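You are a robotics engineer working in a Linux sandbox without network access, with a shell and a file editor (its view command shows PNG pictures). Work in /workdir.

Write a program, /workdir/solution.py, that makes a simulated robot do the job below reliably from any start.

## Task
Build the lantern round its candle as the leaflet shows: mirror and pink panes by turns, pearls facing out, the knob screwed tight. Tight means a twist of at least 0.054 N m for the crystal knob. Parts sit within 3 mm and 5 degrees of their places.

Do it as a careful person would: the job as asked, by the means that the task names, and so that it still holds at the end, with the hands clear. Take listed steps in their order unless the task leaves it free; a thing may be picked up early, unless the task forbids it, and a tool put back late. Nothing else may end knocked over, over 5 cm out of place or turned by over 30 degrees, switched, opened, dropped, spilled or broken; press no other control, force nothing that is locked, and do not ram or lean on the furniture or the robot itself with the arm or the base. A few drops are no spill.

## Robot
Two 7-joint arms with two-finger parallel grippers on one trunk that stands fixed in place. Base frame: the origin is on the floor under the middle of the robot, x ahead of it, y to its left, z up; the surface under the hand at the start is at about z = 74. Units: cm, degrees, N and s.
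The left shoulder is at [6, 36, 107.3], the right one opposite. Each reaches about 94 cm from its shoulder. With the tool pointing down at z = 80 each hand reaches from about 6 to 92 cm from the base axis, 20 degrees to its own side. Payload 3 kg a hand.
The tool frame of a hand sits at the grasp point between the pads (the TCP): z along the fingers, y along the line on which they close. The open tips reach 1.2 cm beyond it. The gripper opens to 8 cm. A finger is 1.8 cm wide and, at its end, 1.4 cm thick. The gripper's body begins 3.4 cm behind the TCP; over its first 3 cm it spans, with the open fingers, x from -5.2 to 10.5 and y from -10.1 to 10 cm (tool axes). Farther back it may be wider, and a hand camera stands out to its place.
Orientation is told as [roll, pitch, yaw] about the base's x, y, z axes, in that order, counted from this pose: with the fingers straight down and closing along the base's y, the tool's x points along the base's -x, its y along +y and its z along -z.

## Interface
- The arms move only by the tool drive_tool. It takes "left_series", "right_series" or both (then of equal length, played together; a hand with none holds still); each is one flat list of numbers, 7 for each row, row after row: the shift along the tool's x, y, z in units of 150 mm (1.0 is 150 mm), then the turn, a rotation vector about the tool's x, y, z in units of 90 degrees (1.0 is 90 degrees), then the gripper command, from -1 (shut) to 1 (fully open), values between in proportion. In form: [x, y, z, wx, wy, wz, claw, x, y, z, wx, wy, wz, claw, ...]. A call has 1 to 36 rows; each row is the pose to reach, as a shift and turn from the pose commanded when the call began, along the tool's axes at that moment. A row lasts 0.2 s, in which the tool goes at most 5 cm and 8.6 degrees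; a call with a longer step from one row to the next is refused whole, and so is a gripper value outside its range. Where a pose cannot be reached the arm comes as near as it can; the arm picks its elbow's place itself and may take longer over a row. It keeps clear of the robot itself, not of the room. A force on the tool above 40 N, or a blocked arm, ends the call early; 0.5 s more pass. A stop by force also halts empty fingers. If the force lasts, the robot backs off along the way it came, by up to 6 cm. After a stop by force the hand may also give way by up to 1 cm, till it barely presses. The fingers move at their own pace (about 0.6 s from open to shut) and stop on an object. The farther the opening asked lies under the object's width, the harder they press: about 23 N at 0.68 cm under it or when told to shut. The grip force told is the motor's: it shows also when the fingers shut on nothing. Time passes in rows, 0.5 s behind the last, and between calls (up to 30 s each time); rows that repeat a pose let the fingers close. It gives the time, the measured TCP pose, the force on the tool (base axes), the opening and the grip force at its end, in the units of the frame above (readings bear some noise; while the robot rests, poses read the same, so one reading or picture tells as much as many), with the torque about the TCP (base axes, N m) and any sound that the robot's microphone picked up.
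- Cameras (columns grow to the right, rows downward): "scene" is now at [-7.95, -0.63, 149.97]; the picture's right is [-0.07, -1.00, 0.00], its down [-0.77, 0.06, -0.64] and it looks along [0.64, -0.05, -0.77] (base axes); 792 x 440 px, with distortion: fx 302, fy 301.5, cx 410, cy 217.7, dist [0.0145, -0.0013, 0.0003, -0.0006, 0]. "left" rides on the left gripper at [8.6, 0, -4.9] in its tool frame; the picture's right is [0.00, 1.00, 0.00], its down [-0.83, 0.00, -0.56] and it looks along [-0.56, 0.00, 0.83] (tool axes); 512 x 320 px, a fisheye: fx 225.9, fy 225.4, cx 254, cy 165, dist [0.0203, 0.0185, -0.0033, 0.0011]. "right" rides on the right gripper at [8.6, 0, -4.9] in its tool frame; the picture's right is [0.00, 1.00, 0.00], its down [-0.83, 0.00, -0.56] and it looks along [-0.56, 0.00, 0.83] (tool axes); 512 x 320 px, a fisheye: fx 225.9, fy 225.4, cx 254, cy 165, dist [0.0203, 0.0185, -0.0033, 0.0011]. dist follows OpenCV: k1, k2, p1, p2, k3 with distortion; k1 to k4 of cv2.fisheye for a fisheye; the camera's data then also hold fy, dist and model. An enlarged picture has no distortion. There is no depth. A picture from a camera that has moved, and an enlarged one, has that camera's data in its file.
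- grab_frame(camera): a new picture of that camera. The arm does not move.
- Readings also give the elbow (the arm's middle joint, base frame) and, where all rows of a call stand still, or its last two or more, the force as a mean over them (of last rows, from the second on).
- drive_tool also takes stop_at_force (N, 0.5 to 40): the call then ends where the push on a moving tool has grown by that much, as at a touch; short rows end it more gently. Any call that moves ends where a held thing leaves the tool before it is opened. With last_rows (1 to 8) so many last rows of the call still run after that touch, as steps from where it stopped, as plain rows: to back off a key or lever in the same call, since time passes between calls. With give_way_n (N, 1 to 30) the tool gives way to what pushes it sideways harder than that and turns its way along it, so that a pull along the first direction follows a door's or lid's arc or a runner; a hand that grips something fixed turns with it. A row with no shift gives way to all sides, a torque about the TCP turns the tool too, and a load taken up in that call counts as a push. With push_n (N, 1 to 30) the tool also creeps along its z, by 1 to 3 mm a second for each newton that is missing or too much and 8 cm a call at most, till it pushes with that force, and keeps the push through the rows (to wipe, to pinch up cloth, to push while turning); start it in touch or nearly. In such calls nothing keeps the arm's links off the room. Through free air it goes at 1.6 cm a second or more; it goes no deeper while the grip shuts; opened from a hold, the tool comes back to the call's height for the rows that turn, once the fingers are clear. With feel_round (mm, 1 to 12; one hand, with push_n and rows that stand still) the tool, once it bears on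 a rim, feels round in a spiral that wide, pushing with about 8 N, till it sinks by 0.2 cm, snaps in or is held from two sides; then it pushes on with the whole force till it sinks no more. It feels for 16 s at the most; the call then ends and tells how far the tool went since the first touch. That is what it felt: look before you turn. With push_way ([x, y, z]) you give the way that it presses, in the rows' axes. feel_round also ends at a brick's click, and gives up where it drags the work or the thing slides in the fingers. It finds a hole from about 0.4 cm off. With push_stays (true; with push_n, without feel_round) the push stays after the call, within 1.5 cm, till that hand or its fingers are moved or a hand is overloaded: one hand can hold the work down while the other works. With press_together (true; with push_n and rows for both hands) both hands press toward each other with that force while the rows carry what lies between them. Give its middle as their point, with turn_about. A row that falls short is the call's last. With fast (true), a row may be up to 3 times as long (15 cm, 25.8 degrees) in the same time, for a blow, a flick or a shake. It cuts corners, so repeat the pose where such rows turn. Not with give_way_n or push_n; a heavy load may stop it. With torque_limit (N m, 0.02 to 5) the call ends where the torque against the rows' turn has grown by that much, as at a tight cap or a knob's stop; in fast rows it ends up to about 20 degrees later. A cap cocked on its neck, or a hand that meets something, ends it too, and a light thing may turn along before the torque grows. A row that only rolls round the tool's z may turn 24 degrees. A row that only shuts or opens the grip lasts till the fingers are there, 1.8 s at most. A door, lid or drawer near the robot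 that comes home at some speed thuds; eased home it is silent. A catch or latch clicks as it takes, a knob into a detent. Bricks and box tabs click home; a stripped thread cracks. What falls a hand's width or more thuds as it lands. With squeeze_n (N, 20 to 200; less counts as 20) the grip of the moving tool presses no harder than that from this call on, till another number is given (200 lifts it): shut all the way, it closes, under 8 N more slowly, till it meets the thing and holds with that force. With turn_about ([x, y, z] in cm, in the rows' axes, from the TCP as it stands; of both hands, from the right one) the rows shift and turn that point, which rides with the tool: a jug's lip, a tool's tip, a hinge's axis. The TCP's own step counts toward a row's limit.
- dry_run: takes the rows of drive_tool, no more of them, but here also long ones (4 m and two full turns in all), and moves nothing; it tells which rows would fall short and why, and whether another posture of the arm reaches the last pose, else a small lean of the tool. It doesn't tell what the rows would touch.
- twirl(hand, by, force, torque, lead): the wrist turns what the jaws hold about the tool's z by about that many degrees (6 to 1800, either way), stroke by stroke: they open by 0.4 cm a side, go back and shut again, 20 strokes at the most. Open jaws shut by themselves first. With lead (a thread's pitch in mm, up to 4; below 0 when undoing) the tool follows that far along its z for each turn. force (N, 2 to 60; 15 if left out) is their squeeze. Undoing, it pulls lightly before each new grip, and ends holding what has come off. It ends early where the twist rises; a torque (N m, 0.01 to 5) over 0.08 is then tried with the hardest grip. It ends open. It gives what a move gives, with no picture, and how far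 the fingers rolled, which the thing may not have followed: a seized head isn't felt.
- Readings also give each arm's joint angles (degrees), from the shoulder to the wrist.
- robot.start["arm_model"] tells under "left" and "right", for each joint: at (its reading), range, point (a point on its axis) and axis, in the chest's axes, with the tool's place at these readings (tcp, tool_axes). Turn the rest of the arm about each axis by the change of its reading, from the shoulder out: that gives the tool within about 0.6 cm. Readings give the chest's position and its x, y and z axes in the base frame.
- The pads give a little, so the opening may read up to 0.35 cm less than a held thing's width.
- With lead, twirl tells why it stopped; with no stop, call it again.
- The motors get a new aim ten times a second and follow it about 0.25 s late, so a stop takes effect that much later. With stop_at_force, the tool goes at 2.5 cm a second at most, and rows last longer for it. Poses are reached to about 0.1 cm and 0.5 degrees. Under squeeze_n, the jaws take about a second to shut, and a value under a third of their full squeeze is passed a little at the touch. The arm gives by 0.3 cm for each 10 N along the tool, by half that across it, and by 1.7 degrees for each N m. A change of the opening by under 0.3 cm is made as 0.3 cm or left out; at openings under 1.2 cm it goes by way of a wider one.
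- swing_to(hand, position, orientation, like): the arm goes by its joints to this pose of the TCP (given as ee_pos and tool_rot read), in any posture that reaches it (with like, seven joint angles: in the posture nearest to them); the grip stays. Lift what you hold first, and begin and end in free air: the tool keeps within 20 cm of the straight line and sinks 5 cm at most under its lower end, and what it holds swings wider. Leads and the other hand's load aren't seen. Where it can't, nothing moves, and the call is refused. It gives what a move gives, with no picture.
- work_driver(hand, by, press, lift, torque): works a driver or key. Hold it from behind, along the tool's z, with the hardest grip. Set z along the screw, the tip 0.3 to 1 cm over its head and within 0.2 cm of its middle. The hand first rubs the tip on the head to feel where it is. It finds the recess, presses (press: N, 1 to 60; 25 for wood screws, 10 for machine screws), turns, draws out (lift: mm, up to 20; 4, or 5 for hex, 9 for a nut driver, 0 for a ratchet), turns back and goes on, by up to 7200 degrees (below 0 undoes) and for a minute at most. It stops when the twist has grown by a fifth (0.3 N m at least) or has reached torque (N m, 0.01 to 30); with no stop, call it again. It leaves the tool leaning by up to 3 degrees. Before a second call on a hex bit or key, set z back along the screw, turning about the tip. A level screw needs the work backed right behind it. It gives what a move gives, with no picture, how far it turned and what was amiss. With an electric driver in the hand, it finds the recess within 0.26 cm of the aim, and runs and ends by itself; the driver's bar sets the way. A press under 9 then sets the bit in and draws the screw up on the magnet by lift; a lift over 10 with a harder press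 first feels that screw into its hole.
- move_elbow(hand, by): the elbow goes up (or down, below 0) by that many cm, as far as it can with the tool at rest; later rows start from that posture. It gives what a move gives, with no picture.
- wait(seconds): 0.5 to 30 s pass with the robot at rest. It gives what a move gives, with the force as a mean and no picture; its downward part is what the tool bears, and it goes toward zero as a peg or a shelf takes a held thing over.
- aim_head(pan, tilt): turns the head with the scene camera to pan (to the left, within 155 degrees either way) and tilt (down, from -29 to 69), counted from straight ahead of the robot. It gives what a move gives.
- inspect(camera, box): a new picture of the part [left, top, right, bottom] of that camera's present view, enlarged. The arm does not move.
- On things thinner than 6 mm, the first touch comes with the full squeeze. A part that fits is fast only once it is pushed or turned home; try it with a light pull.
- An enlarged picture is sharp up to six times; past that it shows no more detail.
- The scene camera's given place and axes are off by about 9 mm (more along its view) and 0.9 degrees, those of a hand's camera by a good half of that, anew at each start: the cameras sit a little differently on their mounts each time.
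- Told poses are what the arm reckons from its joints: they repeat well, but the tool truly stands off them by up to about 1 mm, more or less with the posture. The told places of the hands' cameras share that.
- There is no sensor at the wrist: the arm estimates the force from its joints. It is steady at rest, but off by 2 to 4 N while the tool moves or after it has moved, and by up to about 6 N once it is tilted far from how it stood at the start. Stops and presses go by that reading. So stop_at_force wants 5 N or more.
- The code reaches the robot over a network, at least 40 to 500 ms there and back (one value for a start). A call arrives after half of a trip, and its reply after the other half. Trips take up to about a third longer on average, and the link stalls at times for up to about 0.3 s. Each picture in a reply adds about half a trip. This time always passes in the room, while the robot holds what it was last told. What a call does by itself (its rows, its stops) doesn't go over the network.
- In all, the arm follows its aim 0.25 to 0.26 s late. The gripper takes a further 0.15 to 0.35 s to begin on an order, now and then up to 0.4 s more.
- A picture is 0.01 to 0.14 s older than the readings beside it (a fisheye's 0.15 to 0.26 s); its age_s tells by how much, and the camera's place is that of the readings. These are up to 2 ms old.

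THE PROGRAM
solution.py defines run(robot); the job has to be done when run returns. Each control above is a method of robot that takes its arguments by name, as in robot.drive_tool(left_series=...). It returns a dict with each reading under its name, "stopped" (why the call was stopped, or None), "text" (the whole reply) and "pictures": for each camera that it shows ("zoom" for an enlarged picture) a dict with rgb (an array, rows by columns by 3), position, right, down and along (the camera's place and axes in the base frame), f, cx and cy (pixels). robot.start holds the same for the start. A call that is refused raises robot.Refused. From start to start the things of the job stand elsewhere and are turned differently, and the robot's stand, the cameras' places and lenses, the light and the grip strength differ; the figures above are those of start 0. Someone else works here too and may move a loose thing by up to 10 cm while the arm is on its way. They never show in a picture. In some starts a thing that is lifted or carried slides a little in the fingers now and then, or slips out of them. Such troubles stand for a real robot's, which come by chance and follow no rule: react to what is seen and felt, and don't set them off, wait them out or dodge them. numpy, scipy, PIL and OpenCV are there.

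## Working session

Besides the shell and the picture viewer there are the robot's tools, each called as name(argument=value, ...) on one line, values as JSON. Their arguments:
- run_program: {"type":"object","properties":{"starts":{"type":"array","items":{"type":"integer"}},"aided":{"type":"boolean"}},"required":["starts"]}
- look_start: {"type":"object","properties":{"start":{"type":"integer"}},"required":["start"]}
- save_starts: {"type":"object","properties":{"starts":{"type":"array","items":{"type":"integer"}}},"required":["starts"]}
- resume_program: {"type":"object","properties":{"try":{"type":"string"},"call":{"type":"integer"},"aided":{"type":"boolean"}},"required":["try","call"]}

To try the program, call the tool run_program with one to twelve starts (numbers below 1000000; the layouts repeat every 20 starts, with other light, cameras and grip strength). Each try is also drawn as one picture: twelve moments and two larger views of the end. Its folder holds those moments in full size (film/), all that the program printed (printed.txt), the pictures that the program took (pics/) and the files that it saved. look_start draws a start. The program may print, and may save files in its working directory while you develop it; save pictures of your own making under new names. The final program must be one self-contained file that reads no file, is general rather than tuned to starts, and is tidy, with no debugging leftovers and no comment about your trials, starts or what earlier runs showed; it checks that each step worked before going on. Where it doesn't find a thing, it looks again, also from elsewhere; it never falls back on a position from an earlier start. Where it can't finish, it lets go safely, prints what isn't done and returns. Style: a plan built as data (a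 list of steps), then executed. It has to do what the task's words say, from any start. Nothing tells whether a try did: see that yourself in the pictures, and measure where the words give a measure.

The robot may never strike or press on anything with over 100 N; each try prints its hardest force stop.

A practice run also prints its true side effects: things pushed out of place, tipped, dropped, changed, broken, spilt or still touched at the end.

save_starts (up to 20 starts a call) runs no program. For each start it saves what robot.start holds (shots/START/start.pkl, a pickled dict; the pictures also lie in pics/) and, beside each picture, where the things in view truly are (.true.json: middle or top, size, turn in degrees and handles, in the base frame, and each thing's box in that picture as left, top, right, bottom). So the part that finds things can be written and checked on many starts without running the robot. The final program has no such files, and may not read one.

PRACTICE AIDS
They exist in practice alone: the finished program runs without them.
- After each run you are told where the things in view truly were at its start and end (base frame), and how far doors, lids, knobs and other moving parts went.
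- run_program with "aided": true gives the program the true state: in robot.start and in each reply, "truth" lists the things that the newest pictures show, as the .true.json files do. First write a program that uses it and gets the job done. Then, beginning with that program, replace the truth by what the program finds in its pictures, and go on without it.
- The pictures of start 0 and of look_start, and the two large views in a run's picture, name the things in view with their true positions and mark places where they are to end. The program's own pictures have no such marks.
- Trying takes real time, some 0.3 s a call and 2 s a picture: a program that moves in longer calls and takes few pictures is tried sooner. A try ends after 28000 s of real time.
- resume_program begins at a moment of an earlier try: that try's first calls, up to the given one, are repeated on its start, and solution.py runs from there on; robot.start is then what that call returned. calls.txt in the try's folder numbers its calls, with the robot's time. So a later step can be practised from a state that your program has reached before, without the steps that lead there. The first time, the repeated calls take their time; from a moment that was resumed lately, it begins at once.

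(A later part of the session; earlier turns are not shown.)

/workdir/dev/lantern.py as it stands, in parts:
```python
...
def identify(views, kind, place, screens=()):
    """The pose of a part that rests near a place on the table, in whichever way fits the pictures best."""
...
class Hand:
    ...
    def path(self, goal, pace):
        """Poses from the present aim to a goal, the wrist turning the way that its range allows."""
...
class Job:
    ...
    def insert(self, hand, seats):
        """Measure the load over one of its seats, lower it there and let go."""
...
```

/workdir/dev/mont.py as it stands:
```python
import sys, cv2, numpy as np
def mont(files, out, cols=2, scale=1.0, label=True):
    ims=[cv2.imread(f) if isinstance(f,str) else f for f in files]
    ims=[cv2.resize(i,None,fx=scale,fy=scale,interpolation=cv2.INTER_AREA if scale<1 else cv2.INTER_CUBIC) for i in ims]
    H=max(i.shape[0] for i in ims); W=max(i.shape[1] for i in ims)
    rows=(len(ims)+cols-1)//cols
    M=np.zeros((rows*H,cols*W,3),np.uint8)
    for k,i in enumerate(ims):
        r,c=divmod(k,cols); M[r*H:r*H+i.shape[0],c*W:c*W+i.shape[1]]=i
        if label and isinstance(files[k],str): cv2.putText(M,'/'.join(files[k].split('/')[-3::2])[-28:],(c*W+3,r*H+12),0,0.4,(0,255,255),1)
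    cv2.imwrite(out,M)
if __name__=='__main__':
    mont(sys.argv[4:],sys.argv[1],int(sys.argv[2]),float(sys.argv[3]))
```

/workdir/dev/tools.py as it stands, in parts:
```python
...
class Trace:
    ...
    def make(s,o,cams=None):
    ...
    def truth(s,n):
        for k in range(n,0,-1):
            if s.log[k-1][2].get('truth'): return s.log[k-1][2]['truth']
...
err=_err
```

```bash
cd /workdir && sed -n 1,370p src/5_job.py
```

```text
# ------------------------------------------------------------------ the job

CRUISE = 24.0           # height over the table at which the fingers cross it
SIGHT = 35.0            # from a hand's camera to what it looks for
AROUND = 13.0           # how far round a place one look searches
KNOB_SEAT = shift(z=BOSS_TOP + KNOB_FOOT)       # on the roof, screwed down
THREAD, THREAD_PITCH = 0.6, 0.1                 # how far the knob screws down, in all and in one turn
TIGHT = 0.054           # N m
# Wrist turns (from the middle of its range, toward straight ahead) and pitches for measuring a camera.
CAMERA_POSES = [(90, -20), (45, 0), (0, -20), (0, 18), (-80, 10)]
# The share of its edges that has to show before a thing counts as found, and as still where it was.
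ENOUGH = {"frame": 0.55, "stand": 0.62, "candle": 0.62, "roof": 0.58, "knob": 0.62, "mirror pane": 0.55,
          "pink pane": 0.5, "fallen candle": 0.62, "fallen mirror pane": 0.65, "fallen pink pane": 0.65}
STILL_THERE = 0.52


@dataclass(frozen=True)
class Grasp:
    """A way of gripping a part."""
    tools: list         # tool poses in the part's own frame
    widths: tuple       # between which the opening lies while the part is held
    gap: float          # the opening with which the fingers come in round it
    period: int = 360   # the part looks the same after a turn by this much
    short: float = 0.5  # the fingers may stop so far short of their place


@dataclass(frozen=True)
class Fitting:
    """How one kind of part is held and put in."""
    grasp: Grasp
    sway: tuple         # how far it may hang off its grip, along and about its own axes
    slide: float        # how far it can slide down and still be held
    hover: float        # height over its seat at which it is measured
    seated: float       # it is safe to let go when it stops no higher than this over its seat
    play: tuple         # how far it can be off its seat once it is in


def from_above(height, yaws=(0,), pitches=(0,), rest=np.eye(4)):
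    """Grips over the middle of a part that rests in a given way."""
    return [between(rest, tool_at((0, 0, height), yaw, pitch)) for yaw, pitch in product(yaws, pitches)]


def from_aside(heights, pitches, depth):
    """Grips across a part that leave its top end free, the fingertips so far past its middle."""
    def tips(pitch):
        return 1.2 * np.cos(np.radians(pitch)) + 0.9 * abs(np.sin(np.radians(pitch)))

    return [turn(x=90) @ tool_at((0, height, tips(pitch) - depth), 90, pitch)
            for height, pitch in product(heights, pitches)]


CANDLE_GRASP = Grasp(from_above(2.475), (4.1, 4.75), gap=6.5, period=15)
PANE_GRASP = Grasp(from_above(3.65, (0, 180), (0, 14, -14)), (0.1, 0.6), gap=2.5)
ROOF_GRASP = Grasp(from_above(3.55), (2.45, 3.1), gap=5.0, period=60)
KNOB_GRASP = Grasp(from_above(0.1, pitches=(0, -28)), (2.35, 3.0), gap=4.6, period=15)
FALLEN_CANDLE_GRASP = Grasp(from_aside((-1.6, -2.5), (0, -15, -28), 1.3), (4.1, 4.75), gap=6.5)
FALLEN_PANE_GRASP = Grasp(from_aside((1,), (0, -15, -30), 1.0) + from_aside((-1.6, -4.2), range(0, -61, -15), 1.0),
                          (4.2, 4.9), gap=6.5, short=1.1)
PRESS_GRASP = Grasp(from_above(1.2 + PANE_THICKNESS / 2, range(0, 360, 15), (0, -18), turn(x=-90)), (0, 0), gap=0)
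# A lying knob is gripped high to be moved, any way round if need be, and aslant to be stood up.
LYING = turn(y=KNOB_LEAN)
HIGH_GRASPS = [Grasp(from_above(0.75, (0, 180), (0, -28), LYING), (2.35, 3.0), gap=4.6),
               Grasp(from_above(0.75, range(0, 360, 15), (0, -28), LYING), (2.3, 4.1), gap=6.2)]
SLANT_GRASP = Grasp([from_above(0, (180,), (-22,), LYING)[0] @ shift(z=-0.45)], (2.35, 3.0), gap=4.6)
HEAD_GRASP = Grasp(from_above(0.1, (180,), rest=turn(y=180)), (2.35, 3.0), gap=4.6, period=15)
STOOD_LEAN = 6.0        # the knob is let go leaning this much, so that the palm stays off the table

PANE = Fitting(PANE_GRASP, sway=(0.3, 0.1, 0.3, 1, 5, 1), slide=2.8, hover=13.5, seated=2.2,
               play=(0.1, 0.03, 0.8, 0, 0, 0))
FITTING = {
    "candle": Fitting(CANDLE_GRASP, sway=(0.3, 0.15, 0.3, 1, 3, 0), slide=2.2, hover=13.0, seated=0.25,
                      play=(0.3, 0.3, 0.8, 2, 2, 0)),
    "mirror pane": PANE, "pink pane": PANE,
    "roof": Fitting(ROOF_GRASP, sway=(0.4, 0.15, 0.3, 2, 6, 2), slide=1.2, hover=9.0, seated=0.6,
                    play=(0.3, 0.3, 0.8, 2, 2, 0)),
    "knob": Fitting(KNOB_GRASP, sway=(0.3, 0.15, 0.3, 4, 4, 0), slide=0.8, hover=2.2, seated=0.2,
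                    play=(0.3, 0.3, 0.8, 0, 0, 0)),
}


class Job:
    def __init__(self, robot):
        self.link = Link(robot)
        self.hands = [Hand(self.link, side) for side in ("left", "right")]
        self.level = TABLE
        self.things = {}        # name -> the part on the table, as a hand's camera last saw it
        self.leads = {}         # name -> the place to look first for a part that is not among them
        self.clearing = None    # the place that the candle has left free
        self.fitter = None      # the hand that has lowered a part which is not yet known to sit
        self.setbacks = 0       # how often the present step has failed

    # ---- keeping track

    @property
    def frame(self):
        return self.things["frame"]

    @property
    def midline(self):
        return self.frame.place[1] if "frame" in self.things else 0

    @property
    def cruise(self):
        return self.level + CRUISE

    @property
    def variation(self):
        """A turn of the usual viewpoints, so that each new try looks from elsewhere."""
        return (0, 14, -14)[self.setbacks % 3]

    def other(self, hand):
        return self.hands[hand is self.hands[0]]

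    def loaded(self):
        return next((hand for hand in self.hands if hand.load), None)

    def hand_for(self, place):
        """The hand on that side of the lantern."""
        return self.hands[int(place[1] < self.midline)]

    def others(self, *names):
        return [part for name, part in self.things.items() if name not in names]

    def forget(self, name):
        if name in self.things:
            self.leads[name] = self.things.pop(name).place

    def obstacles(self, part):
        """Points on all that a hand could meet when it goes for a part."""
        skins = [other.skin() for other in with_riders(self.others()) if apart(other.pose, part.pose)[0] > 1]
        return np.vstack(skins + [hand.skin() for hand in self.hands if hand.load])

    def effort(self, hand, tool, obstacles):
        """What speaks against a tool pose: the arm stretched, the wrist far turned, the hand near something."""
        strain, clear = hand.strain(tool), room(tool, HAND_BODY, obstacles)
        stretch = max(hand.stretch(tool), hand.stretch(lifted(tool, self.cruise)))
        allowed = WRIST_RANGE - 6 + min(10, -stretch / 2)       # a bent arm can help by swinging its elbow
        return (100 * max(0, stretch + 3) ** 2 + strain ** 2 / 100 + 30 * max(0, strain - allowed) ** 2
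                + 6 * max(0, 8 - clear) ** 2 + 5000 * (clear < 0.2 or stretch > -0.3))

    def has_room(self, tool, grasp, obstacles):
        """Whether a hand can get near enough to a grip, and its fingers shut there on nothing else."""
        raised, jaws = shift(z=grasp.short) @ tool, finger_boxes(grasp.widths[0])
        boxes = [*HAND_BODY, *finger_boxes(grasp.gap), *jaws]
        corners = [corner for box in boxes for corner in product(*np.reshape(box, (3, 2)))]
        tall = obstacles[obstacles[:, 2] > self.level + STAND_TOP + 1]
        return (carry(raised, corners)[:, 2].min() > self.level and room(raised, boxes, obstacles) > 0
                and room(tool, jaws, tall) > 0.3)

    # ---- looking

    def park(self, hand):
        if not hand.load:
            hand.gap = FULL_OPENING
        hand.travel(hand.home, self.cruise, leeway=5)

    def make_room(self, hand, place, within=34):
        if span(place_of(self.other(hand).tool), place) < within:
            self.park(self.other(hand))

    def look(self, hand, points):
        return hand.look(points, [solid for each in self.hands for solid in each.solids()])

    def look_from(self, hand, points, turned, pitch=0.0, distance=SIGHT):
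        """A picture of some points from above, with the wrist turned so far from the middle of its range."""
        target = points.mean(0)
        self.make_room(hand, target)
        yaw = hand.easy_yaw(target) + hand.sign * turned
        hand.gap = FULL_OPENING
        hand.travel(hand.viewpoint(target, distance, yaw, pitch), self.cruise - 1, rest=1, leeway=5)
        return self.look(hand, points)

    def sightings(self, kinds, known=()):
        """For each kind, the places where the head's camera sees its like, the best first."""
        self.clear()
        self.link.call("aim_head", pan=-3, tilt=50)
        picture = self.link.call("grab_frame", camera="scene")["pictures"]["scene"]
        camera, found = Camera("scene", picture), {kind: [] for kind in kinds}
        for y in np.linspace(*WORK_Y, 7)[1::2]:
            tile = list(product(WORK_X, (y - 32, y + 32), (self.level, self.level + 12)))
            reply = self.link.call("inspect", camera="scene", box=camera.box(camera_pose(picture), tile))
            view = View(reply["pictures"]["zoom"], camera).blot_out(known)
            for kind in kinds:
                found[kind] += scan([view], kind, np.array([np.mean(WORK_X), y, self.level]), (30, 21))
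        return {kind: [place_of(pose) for pose in likeliest(found[kind])] for kind in kinds}

    def places_to_look(self, name):
        """Where a thing was last seen, then where the head sees its like, then all over the table."""
        yield self.things[name].place if name in self.things else self.leads[name]
        for places in zip(*self.sightings(forms_of(name), self.others(name)).values()):
            yield from places
        yield from product((42, 64), self.midline + np.arange(-33, 34, 22))

    def examine(self, name, place, hand=None):
        """Look for a thing round a place; returns whether closer pictures bear it out."""
        def views_of(points):
            turns = [70] if hand.camera.doubt else [70, -20]
            return [self.look_from(hand, points, turned + self.variation).blot_out(known) for turned in turns]

        hand = hand or (self.other(self.loaded()) if self.loaded() else self.hand_for(place))
        known, shape = self.others(name), SHAPES[name]
        aside = np.clip(place[1] - self.midline, -36, 36)       # farther out the arm could meet the room
        middle = np.array([np.clip(place[0], 38, 74), self.midline + aside, self.level])
        wide = views_of(middle + drum(shape.radius + AROUND, -2, shape.high - shape.low + 2))
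        for kind in forms_of(name):
            for pose in likeliest(scan(wide, kind, middle, AROUND), 2):
                views = views_of(Part(kind, pose).hull(2))
                part = identify(views, kind, (*pose[:2, 3], self.level), solids_of(known))
                if part.share >= ENOUGH[kind] and part.count >= (100 if part.shape.thin else 60):
                    self.things[name] = part
                    return True
        return False

    def find(self, name, hand=None):
        if any(self.examine(name, place, hand) for place in self.places_to_look(name)):
            return self.things[name]
        raise Trouble(f"the {name} is nowhere to be seen")

    def number_sides(self, yaw, riders=()):
        """Turn the frame's own axes by whole sides, till x points as near to a heading as can be."""
        sides = round(wrap(yaw - heading(self.frame.pose[:, 0])) / 60)
        self.things["frame"] = replace(self.frame, pose=self.frame.pose @ turn(z=60 * sides), riders=riders)

    def watch(self, hand, seat):
        """Put a hand beside the lantern, where its camera sees the face of a part on that seat."""
        face = (self.frame.pose @ seat)[:3, 1] * (span(place_of(seat), 0) > 1)
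        yaw = max(-hand.sign * np.arange(45, 106, 15),
                  key=lambda yaw: abs(face @ toward(yaw)) - 0.005 * abs(abs(yaw) - 75))
        pose = hand.viewpoint(self.frame.place + 12 * Z, 41, yaw + self.variation, -26, 34)
        if apart(pose, hand.tool)[0] > 1.5:
            hand.gap = FULL_OPENING
            hand.travel(pose, self.cruise, rest=1, leeway=5)

    def measure(self, hand, base, part):
        """Fit a part and what it goes on to pictures from both hands."""
        under = base.hull(1) if base.kind == "frame" else carry(base.pose, drum(6, 0, 5))
        lower = np.minimum(part.hull(0.5), (np.inf, np.inf, hand.tool[2, 3] - 1))
        both = np.r_[under, part.hull(1)]
        views = [self.look(hand, under), self.look(hand, lower), self.look(self.other(hand), both)]
        if hand.load:
            part = replace(part, pose=hand.tool @ hand.load.pose)
        elif part.kind == "roof":       # once it is on, it hides most of the frame
            return base, home_in(views[:-1], part)
        base, part = fit_pair(views, base.loosened(0.8, (0.1, 0 if base.kind == "frame" else 2, 5)), part)
        return base, either_face(views, part, base.solids()) if hand.load and hand.grasp is PANE_GRASP else part

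    # ---- taking and putting

    def choose(self, parts, grasps, goals=()):
        """The easiest hand, part, grasp and grip for taking one of some parts to one of some poses.

        Of the grasps, the first that has room is used. The part comes back turned, by its symmetry, to suit the grip.
        """
        for grasp in grasps:
            options = []
            for thing, hand in product(parts, (hand for hand in self.hands if not hand.load)):
                near = self.obstacles(thing)
                side = 400 * (hand is not self.hand_for(thing.place)) - 5 * span(thing.place, self.other(hand).shoulder)
                for grip in grasp.tools:
                    putting = min((self.effort(hand, goal @ grip, near) for goal in goals), default=0)
                    for yaw in range(0, 360, grasp.period):
                        part = replace(thing, pose=thing.pose @ turn(z=yaw))
                        tool = part.pose @ grip
                        if hand.stretch(tool) < 0 and self.has_room(tool, grasp, near):
                            cost = self.effort(hand, tool, near) + 15 * (180 - tilt_of(tool)) + putting + side
                            options.append((cost, hand, part, grasp, grip))
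            if options:
                return min(options, key=lambda option: option[0])[1:]
        raise Blocked(f"no hand can get at the {parts[0].kind}")

    def take(self, parts, grasps, goals=(), guide=None):
        """Grip one of some like parts and lift it; returns the hand.

        The guide is the thing on the table by which the last correction is made: the part or its stand.
        """
        hand, part, grasp, grip = self.choose(parts, grasps, goals)
        guide = guide or part
        tool = between(guide.pose, part.pose @ grip)
        self.make_room(hand, part.place)
        hand.travel(lifted(part.pose @ grip, self.cruise), self.cruise, leeway=2)
        hand.gap = grasp.gap
        self.forget(guide.name)
        for _ in range(3):
            hand.move(shift(z=4.5) @ guide.pose @ tool, rest=1)
            if guide.shape.thin:
                break
            slack = (0, guide.shape.slack[1] / 4, guide.shape.slack[2])
            seen = home_in([self.look(hand, guide.hull(2))], guide.loosened(1.5, slack), solids_of(self.others()))
            if seen.share < STILL_THERE:
                raise Trouble(f"the {guide.kind} is no longer where it was")
            moved, guide = apart(guide.pose @ tool, seen.pose @ tool)[0], seen
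            if moved < 0.4:
                break
        hand.move(shift(z=3.5) @ guide.pose @ tool, pace=1)
        self.seize(hand, Part(part.kind, guide.pose @ tool @ np.linalg.inv(grip)), grasp, grip)
        firm = hand.opening
        hand.move(shift(z=3) @ hand.aim, pace=1.5)
        self.check_grip(hand)
        if guide.riders and hand.opening < firm - 0.015:    # the pads sink in further where little is between them
            hand.feel(hand.source, 0.3)
            self.release(hand)
            raise Trouble(f"the {part.kind} slid in the fingers and is back in its slot")
        if guide.riders:
            left = [rider for rider in guide.riders if span(place_of(rider.pose), place_of(tool)) > 3]
            self.things[guide.name] = replace(guide, riders=tuple(left))
        return hand

    def seize(self, hand, part, grasp, grip):
        """Feel the fingers in round a part and shut them."""
        if hand.feel(part.pose @ grip, grasp.short - 0.2) > grasp.short:
            raise Trouble(f"the fingers met something at the {part.kind}")
        hand.fingers(0)
        hand.load, hand.grasp, hand.source = Part(part.kind, between(hand.tool, part.pose)), grasp, hand.tool
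        self.check_grip(hand)

    def check_grip(self, hand):
        if not hand.grasp.widths[0] < hand.opening < hand.grasp.widths[1]:
            name, hand.load = hand.load.name, None
            self.leads[name] = place_of(hand.tool)
            if span(self.leads[name], self.frame.place) < GROOVE + 1:       # it may have fallen onto its seat
                self.fitter = hand
            raise Trouble(f"the {name} is not held as it should be")

    def hand_over(self, giver):
        """Pass a part that was picked up lying to the other hand, which takes it by its top end; returns that hand."""
        taker, grasps = self.other(giver), [FITTING[giver.load.name].grasp]
        self.park(taker)
        self.park(giver)
        between_hands = tilt_of(giver.load.pose @ FINGERS_DOWN)
        giver.move(tool_at((46, 0, self.level + 36), -90 * giver.sign, 10 - between_hands / 2), pace=2)
        self.check_grip(giver)
        held = Part(giver.load.name, giver.tool @ giver.load.pose, (0.5, 1, 1, 10, 10, 10))
        _, part, grasp, grip = self.choose([held], grasps)
        taker.gap = grasp.gap
        taker.move(part.pose @ grip @ shift(z=-16))
        taker.move(part.pose @ grip @ shift(z=-8), rest=1)
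        views = [self.look(hand, held.hull(2.5)) for hand in self.hands]
        guesses = [giver.tool @ turn(y=swing) @ giver.load.pose @ turn(z=yaw)
                   for swing, yaw in product(range(-30, 31, 5), (0, 180))]
        seen = home_in(views, replace(held, pose=search(views, held.shape, guesses, grid((1, 1, 1), 0.2), 0.2)[0][1]))
        if seen.share < ENOUGH[seen.kind]:
            raise Trouble(f"the {seen.kind} does not hang in the fingers as it should")
        _, part, grasp, grip = self.choose([seen], grasps)
        taker.move(part.pose @ grip @ shift(z=-4), pace=1)
        self.seize(taker, part, grasp, grip)
        taker.source = shift(*self.clearing - part.shape.low * Z) @ grasp.tools[0]
        self.release(giver)
        giver.move(giver.aim @ shift(z=-10))
        self.park(giver)
        self.check_grip(taker)
        return taker

    @staticmethod
    def release(hand):
        """Open a little and draw the fingers off."""
        hand.fingers(hand.opening + 1.3)
        hand.load = None
        hand.move(hand.aim @ shift(z=-3.5), pace=1.5)

    def put_down(self, hand, tool):
        """Set the load down on the table with the tool at about this pose."""
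        way = np.linspace(place_of(hand.tool), place_of(tool), 20)
        free = all(span(way, thing.place).min() > thing.shape.radius + 14 for thing in self.others())
        hand.travel(shift(z=3) @ tool, tool[2, 3] + 5 if free and hand.load.kind == "knob" else self.cruise)
        hand.feel(shift(z=-0.3) @ tool, 0.5, pace=0.3)
        self.release(hand)

    def base_for(self, kind):
        return next(part for part in self.frame.cargo() if part.kind == "roof") if kind == "knob" else self.frame
```

```bash
cd /workdir && sed -n 371,720p src/5_job.py
```

```text
    def measure_load(self, hand, base):
        way, load = FITTING[hand.load.kind], hand.load
        hand.load = replace(load, pose=load.pose @ shift(z=-way.slide / 2))
        doubt = np.add(way.sway, (0, 0, way.slide / 2, 0, 0, 0))
        try:
            base, held = self.measure(hand, base, replace(hand.load.carried(hand.tool), doubt=doubt))
        finally:
            hand.load = load
        if base.kind == "frame":
            self.things["frame"] = base
        if base.share < STILL_THERE:
            raise Trouble(f"the {base.kind} is no longer where it was")
        if held.share < ENOUGH[held.kind]:
            raise Trouble(f"the {held.kind} does not hang in the fingers as it should")
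        if between(hand.tool @ load.pose, held.pose)[1, 1] < 0:
            hand.load = replace(load, pose=load.pose @ turn(z=180))
            raise Trouble(f"the {held.kind} has its pearls on the other face")
        return base, held

    def insert(self, hand, seats):
        """Measure the load over one of its seats, lower it there and let go."""
        kind, way, gripped = hand.load.kind, FITTING[hand.load.kind], np.linalg.inv(hand.load.pose)
        base = self.base_for(kind)
        deepest = min((self.frame.pose @ seat @ gripped for seat in seats), key=hand.strain)
        seat = between(base.pose, deepest @ hand.load.pose)
        self.make_room(hand, base.place, within=21)
        hand.travel(shift(z=way.hover) @ deepest, self.cruise, rest=1)
        self.check_grip(hand)
        self.watch(self.other(hand), seats[0])
        for _ in range(4):
            self.check_grip(hand)
            base, held = self.measure_load(hand, base)
            goal = base.pose @ seat @ between(held.pose, hand.tool)
            over = lifted(goal, hand.tool[2, 3])
            off, lean = apart(over, hand.tool)
            hand.move(over, pace=1, rest=1)
            if off < 0.35 and np.radians(lean) * held.shape.size < 0.24:
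                break
        else:
            raise Trouble(f"the {kind} does not keep still over its place")
        self.fitter = hand
        beyond = max(0, goal[2, 3] - deepest[2, 3]) + 0.4
        high = hand.feel(shift(z=-beyond) @ goal, beyond + 0.2, pace=0.3 if kind == "knob" else 0.5) - beyond
        self.check_grip(hand)
        if high > way.seated:
            raise Trouble(f"the {kind} stuck {high:.1f} cm over its place")
        self.release(hand)

    def sits(self, kind, seat):
        """Whether the cameras show a part on its seat."""
        hand, pose = self.fitter, self.frame.pose @ seat
        hand.move(lifted(hand.aim, max(pose[2, 3] + SHAPES[kind].high + 7, self.cruise - 2)), rest=1)
        self.watch(self.other(hand), seat)
        base = self.base_for(kind)
        seen, part = self.measure(hand, base, Part(kind, pose, FITTING[kind].play))
        off, lean = apart(between(seen.pose, part.pose), between(base.pose, pose))
        return part.share >= ENOUGH[kind] - 0.1 and off < 0.3 and lean < 5

    def build_in(self, kind, seats, fetch):
        """Fetch a part, put it on one of its seats (in the frame's own frame) and see that it sits."""
        last = self.frame
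        if last.share < STILL_THERE:
            self.find("frame")
            self.number_sides(heading(last.pose[:, 0]), last.riders)
        if self.loaded() or not (self.fitter and self.sits(kind, seats[0])):
            self.fitter = None
            hand = self.loaded() or fetch([self.frame.pose @ seat for seat in seats])
            self.insert(hand if hand.load.kind == kind else self.hand_over(hand), seats)
            if not self.sits(kind, seats[0]):
                raise Trouble(f"the {kind} does not show in its place")
        self.things["frame"] = replace(self.frame, riders=(*self.frame.riders, Part(kind, seats[0])))
        self.fitter = None

    # ---- the steps

    def survey(self):
        for kind, places in self.sightings(("frame", "stand", "candle", "roof")).items():
            self.leads[kind] = places[0]

    def calibrate(self, side):
        hand = next(hand for hand in self.hands if hand.side == side)
        frame, views, frames = self.find("frame", hand), [], []
        for turned, pitch in CAMERA_POSES:
            view = self.look_from(hand, frame.hull(3), turned + self.variation, pitch, distance=29)
            seen = home_in([view], frame.loosened(0.5, (0.5, 2, 3)))
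            if seen.share >= ENOUGH["frame"]:
                views, frames = views + [view], frames + [seen]
        if len(views) < 4:
            raise Trouble("too few pictures show the frame")
        level_doubt = 0.3 if self.other(hand).camera.doubt else 0.02
        error, pose, discord = measure_camera(views, frames, self.level, level_doubt)
        if discord > 4:
            raise Trouble("the pictures of the frame disagree")
        hand.camera.error, hand.camera.doubt, self.level = error, 0, pose[2, 3]
        self.things["frame"] = replace(frame, pose=pose)
        self.number_sides(heading(frame.place - self.hand_for(self.leads["stand"]).shoulder) - 30)

    def fit_candle(self):
        def fetch(goals):
            candle = self.find("candle")
            if self.clearing is None:
                self.clearing = self.leads["knob"] = candle.place - CANDLE_HEIGHT / 2 * Z
            if candle.kind == "candle":
                return self.take([candle], [CANDLE_GRASP], goals)
            self.find("roof")       # the hand has to go low, and must keep clear of it
            return self.take([candle], [FALLEN_CANDLE_GRASP])

        seats = [shift(z=FLOOR + CANDLE_HEIGHT / 2) @ turn(z=yaw) for yaw in range(0, 360, 60)]
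        self.build_in("candle", seats, fetch)

    def read_stand(self):
        """Find the stand and tell for each slot what pane is in it, and which way its pearls face."""
        stand = self.find("stand")
        self.forget("stand")
        hand = self.hand_for(stand.place)
        along = wrap(heading(stand.pose[:, 0]) - hand.easy_yaw(stand.place), 180) * hand.sign
        turns = np.clip(along + np.array([75, 0, -75]) + self.variation, -145, 145)
        views = [self.look_from(hand, stand.hull(2), turned, -8, distance=34) for turned in turns]
        stand = home_in(views, stand.loosened(0.4))
        if stand.share < STILL_THERE:
            raise Trouble("the stand is no longer where it was")
        panes = [read_slot(views, stand, slot) for slot in STAND_SLOTS]
        self.things["stand"] = replace(stand, riders=tuple(pane for pane in panes if pane))

    def way_out(self, hand, stray):
        """The tool pose and the shift with which a lying pane is best slid away from what is beside it."""
        def freedom(way):
            path = [shift(*share * way) @ stray.pose for share in (0.2, 0.5, 1)]
            near_edge = max(0, WORK_X[0] + 14 - path[-1][0, 3])
            return sum(min(3, room(pose, [over], near)) for pose in path) - near_edge - 0.05 * path[-1][0, 3]

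        near, over = self.obstacles(stray), (-PANE_WIDTH / 2, PANE_WIDTH / 2, -3, 0, -PANE_HEIGHT / 2, PANE_HEIGHT / 2)
        for way in sorted((5 * toward(angle) for angle in range(0, 360, 10)), key=freedom)[:-9:-1]:
            swept = np.vstack([near - share * way for share in np.linspace(0, 1, 4)])
            tools = [tool for tool in stray.pose @ PRESS_GRASP.tools if self.has_room(tool, PRESS_GRASP, swept)]
            if tools and tilt_of(stray.pose) > 60:
                return min(tools, key=lambda tool: self.effort(hand, tool, swept)), shift(*way)
        raise Blocked(f"no hand can get at the {stray.kind}")

    def draw_out(self, stray):
        hand = self.hand_for(stray.place)
        tool, slide = self.way_out(hand, stray)
        self.make_room(hand, stray.place)
        hand.gap = 0
        hand.travel(shift(z=2.5) @ tool, self.cruise)
        if hand.feel(shift(z=-0.8) @ tool, 0.2, pace=0.3) < 1.6:
            hand.drive(hand.path(slide @ hand.aim, 0.4), push_n=6)
        hand.aim = hand.tool
        hand.move(shift(z=3) @ hand.aim, pace=1.5)

    def take_stray(self, name):
        for _ in range(4):
            stray = self.find(name)     # on its pearls it lies askew, but the jaws have to stay level
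            stray = replace(stray, pose=stray.pose @ turn(z=heading(stray.pose[2]) + 90))
            try:
                return self.take([stray, replace(stray, pose=stray.pose @ turn(y=180))], [FALLEN_PANE_GRASP])
            except Blocked:
                self.draw_out(stray)
        raise Blocked(f"the fallen {name} does not come free")

    def fetch_pane(self, name, goals):
        """Take a pane that has been dropped, if there is room for that, or else one from the stand."""
        def standing():
            return [pane for pane in self.things["stand"].cargo() if pane.kind == name]

        def dropped():
            return name in self.leads and len(standing()) < wanted

        wanted = 3 - sum(rider.kind == name for rider in self.frame.riders)
        if "stand" not in self.things:
            self.read_stand()
        elif len(standing()) != wanted and not (dropped() and self.examine(name, next(self.places_to_look(name)))):
            self.read_stand()
        try:
            if dropped():
                return self.take_stray(name)
        except Blocked:
            if not standing():
                raise
        if not standing():
            raise Trouble(f"no {name} is left in the stand")
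        return self.take(standing(), [PANE_GRASP], goals, guide=self.things["stand"])

    def fit_pane(self, name, side):
        seat = turn(z=30 + 60 * side) @ shift(GROOVE, 0, FLOOR + PANE_HEIGHT / 2) @ turn(z=90)
        self.build_in(name, [seat], lambda goals: self.fetch_pane(name, goals))

    def fit_roof(self):
        seats = [shift(z=ROOF_LEVEL) @ turn(z=yaw) for yaw in range(0, 360, 60)]
        self.build_in("roof", seats, lambda goals: self.take([self.find("roof")], [ROOF_GRASP], goals))

    def upright_knob(self):
        """Find the knob; a lying one is laid ready on the clearing and stood up there."""
        def lying(yaw):
            return shift(*self.clearing + 1.3 * Z) @ turn(z=yaw) @ LYING

        def stood(yaw):
            return shift(*self.clearing + (KNOB_FOOT + 0.05) * Z) @ turn(z=yaw) @ turn(y=STOOD_LEAN)

        hand, grip = self.hand_for(self.clearing), SLANT_GRASP.tools[0]
        near = np.vstack([part.skin() for part in with_riders(self.others("knob"))])
        ready = lying(min(range(0, 360, 10),
                          key=lambda yaw: sum(self.effort(hand, pose(yaw) @ grip, near) for pose in (lying, stood))))
        for _ in range(6):
            knob = self.find("knob")
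            if tilt_of(knob.pose) < 45:
                return knob
            off, turned = apart(knob.pose, ready)
            if off < 2 and turned < 30:
                grasps, goal = [SLANT_GRASP], stood(heading(knob.pose[:, 2]))
            elif tilt_of(knob.pose) < 135:
                grasps, goal = HIGH_GRASPS, ready
            else:       # it stands on its head, and is let go aslant so that it tips over
                grasps, goal = [HEAD_GRASP], ready @ turn(y=155 - KNOB_LEAN)
            hand = self.take([knob], grasps, [goal])
            self.put_down(hand, goal @ np.linalg.inv(hand.load.pose))
            self.leads["knob"] = self.clearing
        raise Trouble("the knob does not stay upright")

    def fit_knob(self):
        hand = self.loaded()
        if hand and hand.grasp is not KNOB_GRASP:
            self.put_down(hand, hand.source)
        seats = [shift(z=ROOF_LEVEL + THREAD) @ KNOB_SEAT @ turn(z=yaw) for yaw in range(0, 360, 30)]
        self.build_in("knob", seats, lambda goals: self.take([self.upright_knob()], [KNOB_GRASP], goals))

    def knob_height(self, hand):
        """Measure from above the knob on its stud; returns the roof and how far the knob is from its seat."""
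        roof = self.base_for("knob")
        place = carry(roof.pose, place_of(KNOB_SEAT))
        hand.travel(tool_at(place + 4.5 * Z, hand.easy_yaw(place)), self.cruise - 1.5, rest=1)
        self.watch(self.other(hand), KNOB_SEAT)
        halfway = Part("knob", roof.pose @ KNOB_SEAT @ shift(z=THREAD / 2), (0.2, 0.2, 0.7, 0, 0, 0))
        roof, knob = self.measure(hand, roof, halfway)
        if roof.share < STILL_THERE or knob.share < ENOUGH["knob"]:
            raise Trouble("the knob does not show on its stud")
        return roof, between(roof.pose @ KNOB_SEAT, knob.pose)[2, 3]

    def tighten(self):
        hand = min(self.hands, key=lambda hand: span(place_of(hand.tool), self.frame.place))
        hand.gap, stopped = KNOB_GRASP.gap, False
        for _ in range(8):
            roof, height = self.knob_height(hand)
            tool = placed(hand.aim, carry(roof.pose @ KNOB_SEAT, (0, 0, height + 0.1)))
            if hand.feel(tool, 0.3) > 0.5:
                raise Trouble("the fingers met something over the knob")
            if stopped and height < 0.2 and self.resists(hand):
                return
            reply = self.link.call("twirl", hand=hand.side, by=1200, force=15, torque=1.3 * TIGHT,
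                                   lead=10 * THREAD_PITCH)
            hand.aim, stopped = hand.tool, bool(reply["stopped"])
            hand.fingers(KNOB_GRASP.gap)
        raise Trouble("the knob does not come tight")

    @staticmethod
    def resists(hand):
        """Try the knob with a slow turn; whether it stands more than the twist that counts as tight."""
        hand.fingers(0)
        held = hand.opening > KNOB_GRASP.widths[0] - 0.15
        reply = hand.drive([hand.aim @ turn(z=angle) for angle in np.arange(0.5, 12, 0.5)], torque_limit=1.6 * TIGHT)
        hand.fingers(KNOB_GRASP.gap)
        return held and "torque" in (reply["stopped"] or "")

    def clear(self):
        for hand in self.hands:
            self.park(hand)

    # ---- when a step fails

    def recover(self):
        """Get both hands up into free air; one without a sound grip opens first."""
        for hand in self.hands:
            hand.aim = hand.tool
            try:
                if hand.load:
                    self.check_grip(hand)
            except Trouble as trouble:
                print(f"  {trouble}")
            try:
                if not hand.load and hand.gap < FULL_OPENING:
                    self.release(hand)
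                if hand.aim[2, 3] < self.cruise - 3:
                    hand.move(lifted(hand.aim, self.cruise), pace=2, leeway=5)
            except Trouble as trouble:
                print(f"  {trouble}")

    def give_up(self):
        """Put back what is held and take the hands away."""
        try:
            if self.loaded():
                self.put_down(self.loaded(), self.loaded().source)
            self.clear()
        except Trouble as trouble:
            print(f"  {trouble}")


@dataclass(frozen=True)
class Step:
    text: str
    action: object
    arguments: tuple = ()
    tries: int = 5


PLAN = [
    Step("look the table over", Job.survey),
    Step("measure how the right camera sits", Job.calibrate, ("right",), 3),
    Step("measure how the left camera sits", Job.calibrate, ("left",), 3),
    Step("stand the candle in the ring", Job.fit_candle),
    # Side 0 is the farthest from the arm by the stand. The far sides come first, while there is a choice of panes.
    *(Step(f"slide a mirror pane into side {side}", Job.fit_pane, ("mirror pane", side)) for side in (1, 5, 3)),
    *(Step(f"slide a pink pane into side {side}", Job.fit_pane, ("pink pane", side)) for side in (0, 2, 4)),
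    Step("put the roof on", Job.fit_roof),
    Step("set the knob on the stud", Job.fit_knob),
    Step("screw the knob tight", Job.tighten, (), 3),
    Step("take the hands away", Job.clear),
]


def perform(job, step):
    """Try a step till it has worked; returns whether it has."""
    for job.setbacks in range(step.tries):
        try:
            step.action(job, *step.arguments)
            return True
        except Trouble as trouble:
            print(f"  {step.text}: {trouble}")
            job.recover()
            if isinstance(trouble, Blocked):
                break
    return False


def run(robot):
    job, steps, postponed = Job(robot), list(PLAN), []
    while steps:
        step = steps.pop(0)
        alike = sum(other.action is step.action for other in steps)
        if perform(job, step):
            print(f"Done: {step.text}")
        elif alike and step not in postponed and not job.loaded():      # its like may clear the way for it
            postponed.append(step)
            steps.insert(alike, step)
        else:
            job.give_up()
            print("Not done: " + "; ".join(step.text for step in (step, *steps)))
            return
```

```bash
cd /workdir && cat dev/replay.py && cat dev/trace.py && cat build.sh && cat dev/brief.sh
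```

```text
"""Replay stored vision calls with the present code: python3 dev/replay.py RUNPREFIX fn[,fn] [kind]"""
import sys,os; sys.path.insert(0,'/workdir/dev')
from tools import *
import lantern, collections
from multiprocessing import Pool
pre,fns=sys.argv[1].split(','),sys.argv[2].split(','); kinds=sys.argv[3].split(',') if len(sys.argv)>3 else None
def one(d):
    T=Trace(os.path.basename(d)); out=[]
    for f,n,a,r in T.items:
        if f not in fns: continue
        kind=a[1] if f=='identify' else a[2]['kind'] if f=='fit_pair' else a[1]['kind']
        if kinds and not any(k in kind for k in kinds): continue
        args=T.make(a); tr=T.truth(n)
        if f=='home_in' and kind=='knob' and tilt_of(args[1].pose)>45 and d.split('/')[-1][:3]=='014': args=(args[0],args[1].loosened(1.5,(0,0,12)),args[2])
        res=getattr(lantern,f)(*args)
        if f=='fit_pair':
            ea,ep=(err(p,tr) for p in res)
            if ea is None or ep is None: continue
            e=ep[0]-ea[0]; p=res[1]
        else:
            p=res; ep=err(p,tr)
            if ep is None: continue
            e=ep[0]
        out.append(((f,kind),(p.share,np.hypot(*e[:2]),abs(e[2]),abs(ep[2]-ep[3])),f'{os.path.basename(d).replace("_start","/")}:{n}'))
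    return out
with Pool(2) as P: R=sum(P.map(one,sorted(d for p in pre for d in glob.glob(f'/workdir/runs/{p}*') if os.path.exists(d+'/trace.pkl'))),[])
S=collections.defaultdict(list)
for k,v,w in R: S[k].append((v,w))
for k,v in sorted(S.items()):
    A=np.array([r[0] for r in v]); w=lambda i,s:v[int(np.argmax(s*A[:,i]))][1]
    print(f'{" ".join(k):22s} n{len(v):3d} share {A[:,0].min():.2f} ({w(0,-1)}) xy {np.median(A[:,1]):.2f}/{A[:,1].max():.2f} ({w(1,1)}) z {np.median(A[:,2]):.2f}/{A[:,2].max():.2f} ({w(2,1)}) n>0.6: {(A[:,2]>.6).sum()} tilt {np.median(A[:,3]):.1f}/{A[:,3].max():.1f}')


# ================= development trace
_TRACE, _DEPTH = [], [0]
def _plain(o):
    if isinstance(o, View): return dict(t='View', n=o.n, error=o.camera.error.copy(), doubt=o.camera.doubt, name=o.camera.name, screens=o.screens)
    if isinstance(o, Part): return dict(t='Part', kind=o.kind, pose=o.pose.copy(), doubt=o.doubt, riders=_plain(o.riders), share=o.share, count=o.count)
    if isinstance(o, Camera): return dict(t='Camera', name=o.name, error=o.error.copy())
    if isinstance(o, (list, tuple)): return type(o)(_plain(x) for x in o)
    return o
_vi = View.__init__
def _view_init(self, *a, **k):
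    _vi(self, *a, **k); self.n = PROXY.n
View.__init__ = _view_init
_NAMES = {'frame': 'lantern frame', 'stand': 'pane stand', 'candle': 'pillar candle', 'roof': 'lantern roof', 'knob': 'crystal knob', 'mirror pane': 'mirror pane', 'pink pane': 'pink pane', 'fallen candle': 'pillar candle', 'fallen mirror pane': 'mirror pane', 'fallen pink pane': 'pink pane'}
_MID = {'frame': (0, 0, 5), 'stand': (0, 0, 1.3), 'candle': (0, 0, 0.775), 'fallen candle': (0, 0, 0.775), 'fallen mirror pane': (0, 0, 0), 'fallen pink pane': (0, 0, 0), 'roof': (0, 0, 1.05), 'knob': (0, 0, -0.49), 'mirror pane': (0, -0.19, 0), 'pink pane': (0, -0.19, 0)}
def _err(p, truth):
    c = [o for o in truth or () if o['name'] == _NAMES[p.kind]]
    if not c: return None
    m = carry(p.pose, _MID[p.kind]); o = min(c, key=lambda o: np.linalg.norm(m - o['centre']))
    yaw = heading(p.pose[:, 0]) - o['yaw']
    if p.kind == 'knob': yaw = heading(p.pose[:, 2]) - o['yaw'] - 180 if o['tilt'] > 45 else 0
    yaw = 0 if 'candle' in p.kind else wrap(yaw, {'frame': 60, 'roof': 60, 'stand': 180}.get(p.kind, 360))
    return m - o['centre'], yaw, tilt_of(p.pose), o['tilt']
def _say(p):
    if p is None: return 'None'
    s = f'{p.kind} {p.share:.2f}/{p.count}'
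    e = _err(p, PROXY.truth)
    return s + (f' err {e[0][0]:.2f} {e[0][1]:.2f} {e[0][2]:.2f} yaw {e[1]:.1f} tilt {e[2]:.1f}/{e[3]}' if e else f' at {p.place}')
def _traced(name):
    f = globals()[name]
    def g(*a, **k):
        if _DEPTH[0]: return f(*a, **k)
        args = _plain(a); _DEPTH[0] += 1; t0 = _time.process_time()
        try: r = f(*a, **k)
        finally: _DEPTH[0] -= 1
        _TRACE.append((name, PROXY.n, args, _plain(r)))
        if name == 'scan': text = a[1] + ' ' + ' '.join(f'{s:.2f}@{p[0, 3]:.0f},{p[1, 3]:.0f}' for s, p in sorted(r, key=lambda i: -i[0])[:3])
        elif name == 'read_slot': text = f'{a[2]} ' + (_say(r.carried(a[1].pose)) if r else 'empty')
        elif name == 'measure_camera': text = f'{six_of(r[0])} {_say(Part("frame", r[1]))} discord {r[2]:.1f}'
        else: text = ' | '.join(_say(p) for p in (r if isinstance(r, list) else [r]))
        print(f'   [{PROXY.n}] {name} {_time.process_time() - t0:.1f}s: {text}')
        return r
    globals()[name] = g
for _n in ('scan', 'identify', 'home_in', 'fit_pair', 'read_slot', 'measure_camera'): _traced(_n)
_feel = Hand.feel
def _feel2(self, goal, enough, **k):
    n = PROXY.n; r = _feel(self, goal, enough, **k)
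    print(f'   [{PROXY.n}] feel {self.side} x{PROXY.n - n} short {r:.2f} (enough {enough:.2f}) at {place_of(self.tool)} t {self.link.readings["time_s"]}'); return r
Hand.feel = _feel2
#!/bin/bash
# ./build.sh            -> final solution.py ;  ./build.sh dev [extra.py] -> with logging hook
cd /workdir
cat src/*.py > dev/lantern.py
if [ "$1" = dev ]; then cat dev/lantern.py $2 dev/hook.py > solution.py; else cp dev/lantern.py solution.py; fi
python3 -m py_compile solution.py && wc -l solution.py
#!/bin/bash
# dev/brief.sh RUN_DIR_GLOB [width] : troubles, drops and good identifications only
for d in /workdir/runs/$1*; do echo "== ${d##*/}"; sed -n '/Done: measure how the left/,$p' $d/out.txt | sed 's/ [0-9.]*s: / /' | grep -E -v 'read_slot|File|^    |Traceback|scan|so far|identify [a-z ]* 0\.[0-4]|(home_in|identify) stand|Done: meas|fit_pair frame 0.[6-9].*\| [a-z ]* (0.[6-9]|1.0)|short 0.0|heard|left the tool; the c|not held as it' | sed 's/ err / e /g; s/fallen /f./g; s/mirror pane/mir/g; s/pink pane/pink/g; s/stand the candle in the ring/C/; s/slide a //' | cut -c1-${2:-150}; done
```

```bash
cd /workdir && cat src/*.py > dev/lantern.py; timeout 550 python3 dev/replay.py 017,022 identify knob 2>&1 | tail -50
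```

```text
identify knob          n 98 share 0.18 (017/81:522) xy 0.16/63.84 (022/97:659) z 0.23/15.34 (022/100:477) n>0.6: 23 tilt 0.0/180.0
```

```bash
cd /workdir && cat > dev/knobs.py <<'EOF'
"""Replay knob identifications: python3 dev/knobs.py RUNPREFIXES"""
import sys,os; sys.path.insert(0,'/workdir/dev')
from tools import *
import lantern
from multiprocessing import Pool
pre=sys.argv[1].split(',')
def one(d):
    T=Trace(os.path.basename(d)); out=[]
    for f,n,a,r in T.items:
        if f!='identify' or a[1]!='knob': continue
        args=T.make(a); tr=T.truth(n)
        p=lantern.identify(*args); ep=err(p,tr)
        if ep is None: continue
        out.append((os.path.basename(d).replace("_start","/"),n,len(args[0]),p.share,p.count,r['share'],np.hypot(*ep[0][:2]),ep[0][2],ep[1],ep[2],ep[3]))
    return out
with Pool(2) as P: R=sum(P.map(one,sorted(d for p in pre for d in glob.glob(f'/workdir/runs/{p}*') if os.path.exists(d+'/trace.pkl'))),[])
good=[r for r in R if r[6]<0.5 and abs(r[7])<0.4 and abs(r[9]-r[10])<20 and r[3]>=0.62]
print(len(good),'good; shares',np.percentile([r[3] for r in good],[0,10,50]).round(2))
for r in R:
    if r not in good and (r[3]>0.52 or r[6]<3): print('%s:%d v%d share %.2f/%d (was %.2f) xy %.2f z %.2f yaw %.0f tilt %.0f/%.0f'%r)
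EOF
timeout 550 python3 dev/knobs.py 017,022
```

```text
65 good; shares [0.82 0.88 0.94]
017/81:485 v2 share 0.64/129 (was 0.61) xy 5.65 z 0.38 yaw 164 tilt 180/80
017/81:559 v2 share 0.52/132 (was 0.58) xy 8.81 z 1.36 yaw -163 tilt 80/80
022/100:415 v2 share 0.60/119 (was 0.83) xy 5.43 z -15.25 yaw 0 tilt 80/0
022/100:483 v2 share 0.58/141 (was 0.85) xy 5.73 z -13.77 yaw 0 tilt 180/0
022/101:396 v2 share 0.58/162 (was 0.58) xy 25.96 z 0.96 yaw -106 tilt 80/80
022/96:391 v2 share 0.64/155 (was 0.83) xy 19.76 z -0.76 yaw 112 tilt 80/80
022/97:592 v2 share 0.56/177 (was 0.56) xy 31.25 z -0.29 yaw 15 tilt 80/180
022/97:617 v2 share 0.53/175 (was 0.53) xy 54.34 z -0.17 yaw 46 tilt 80/180
```

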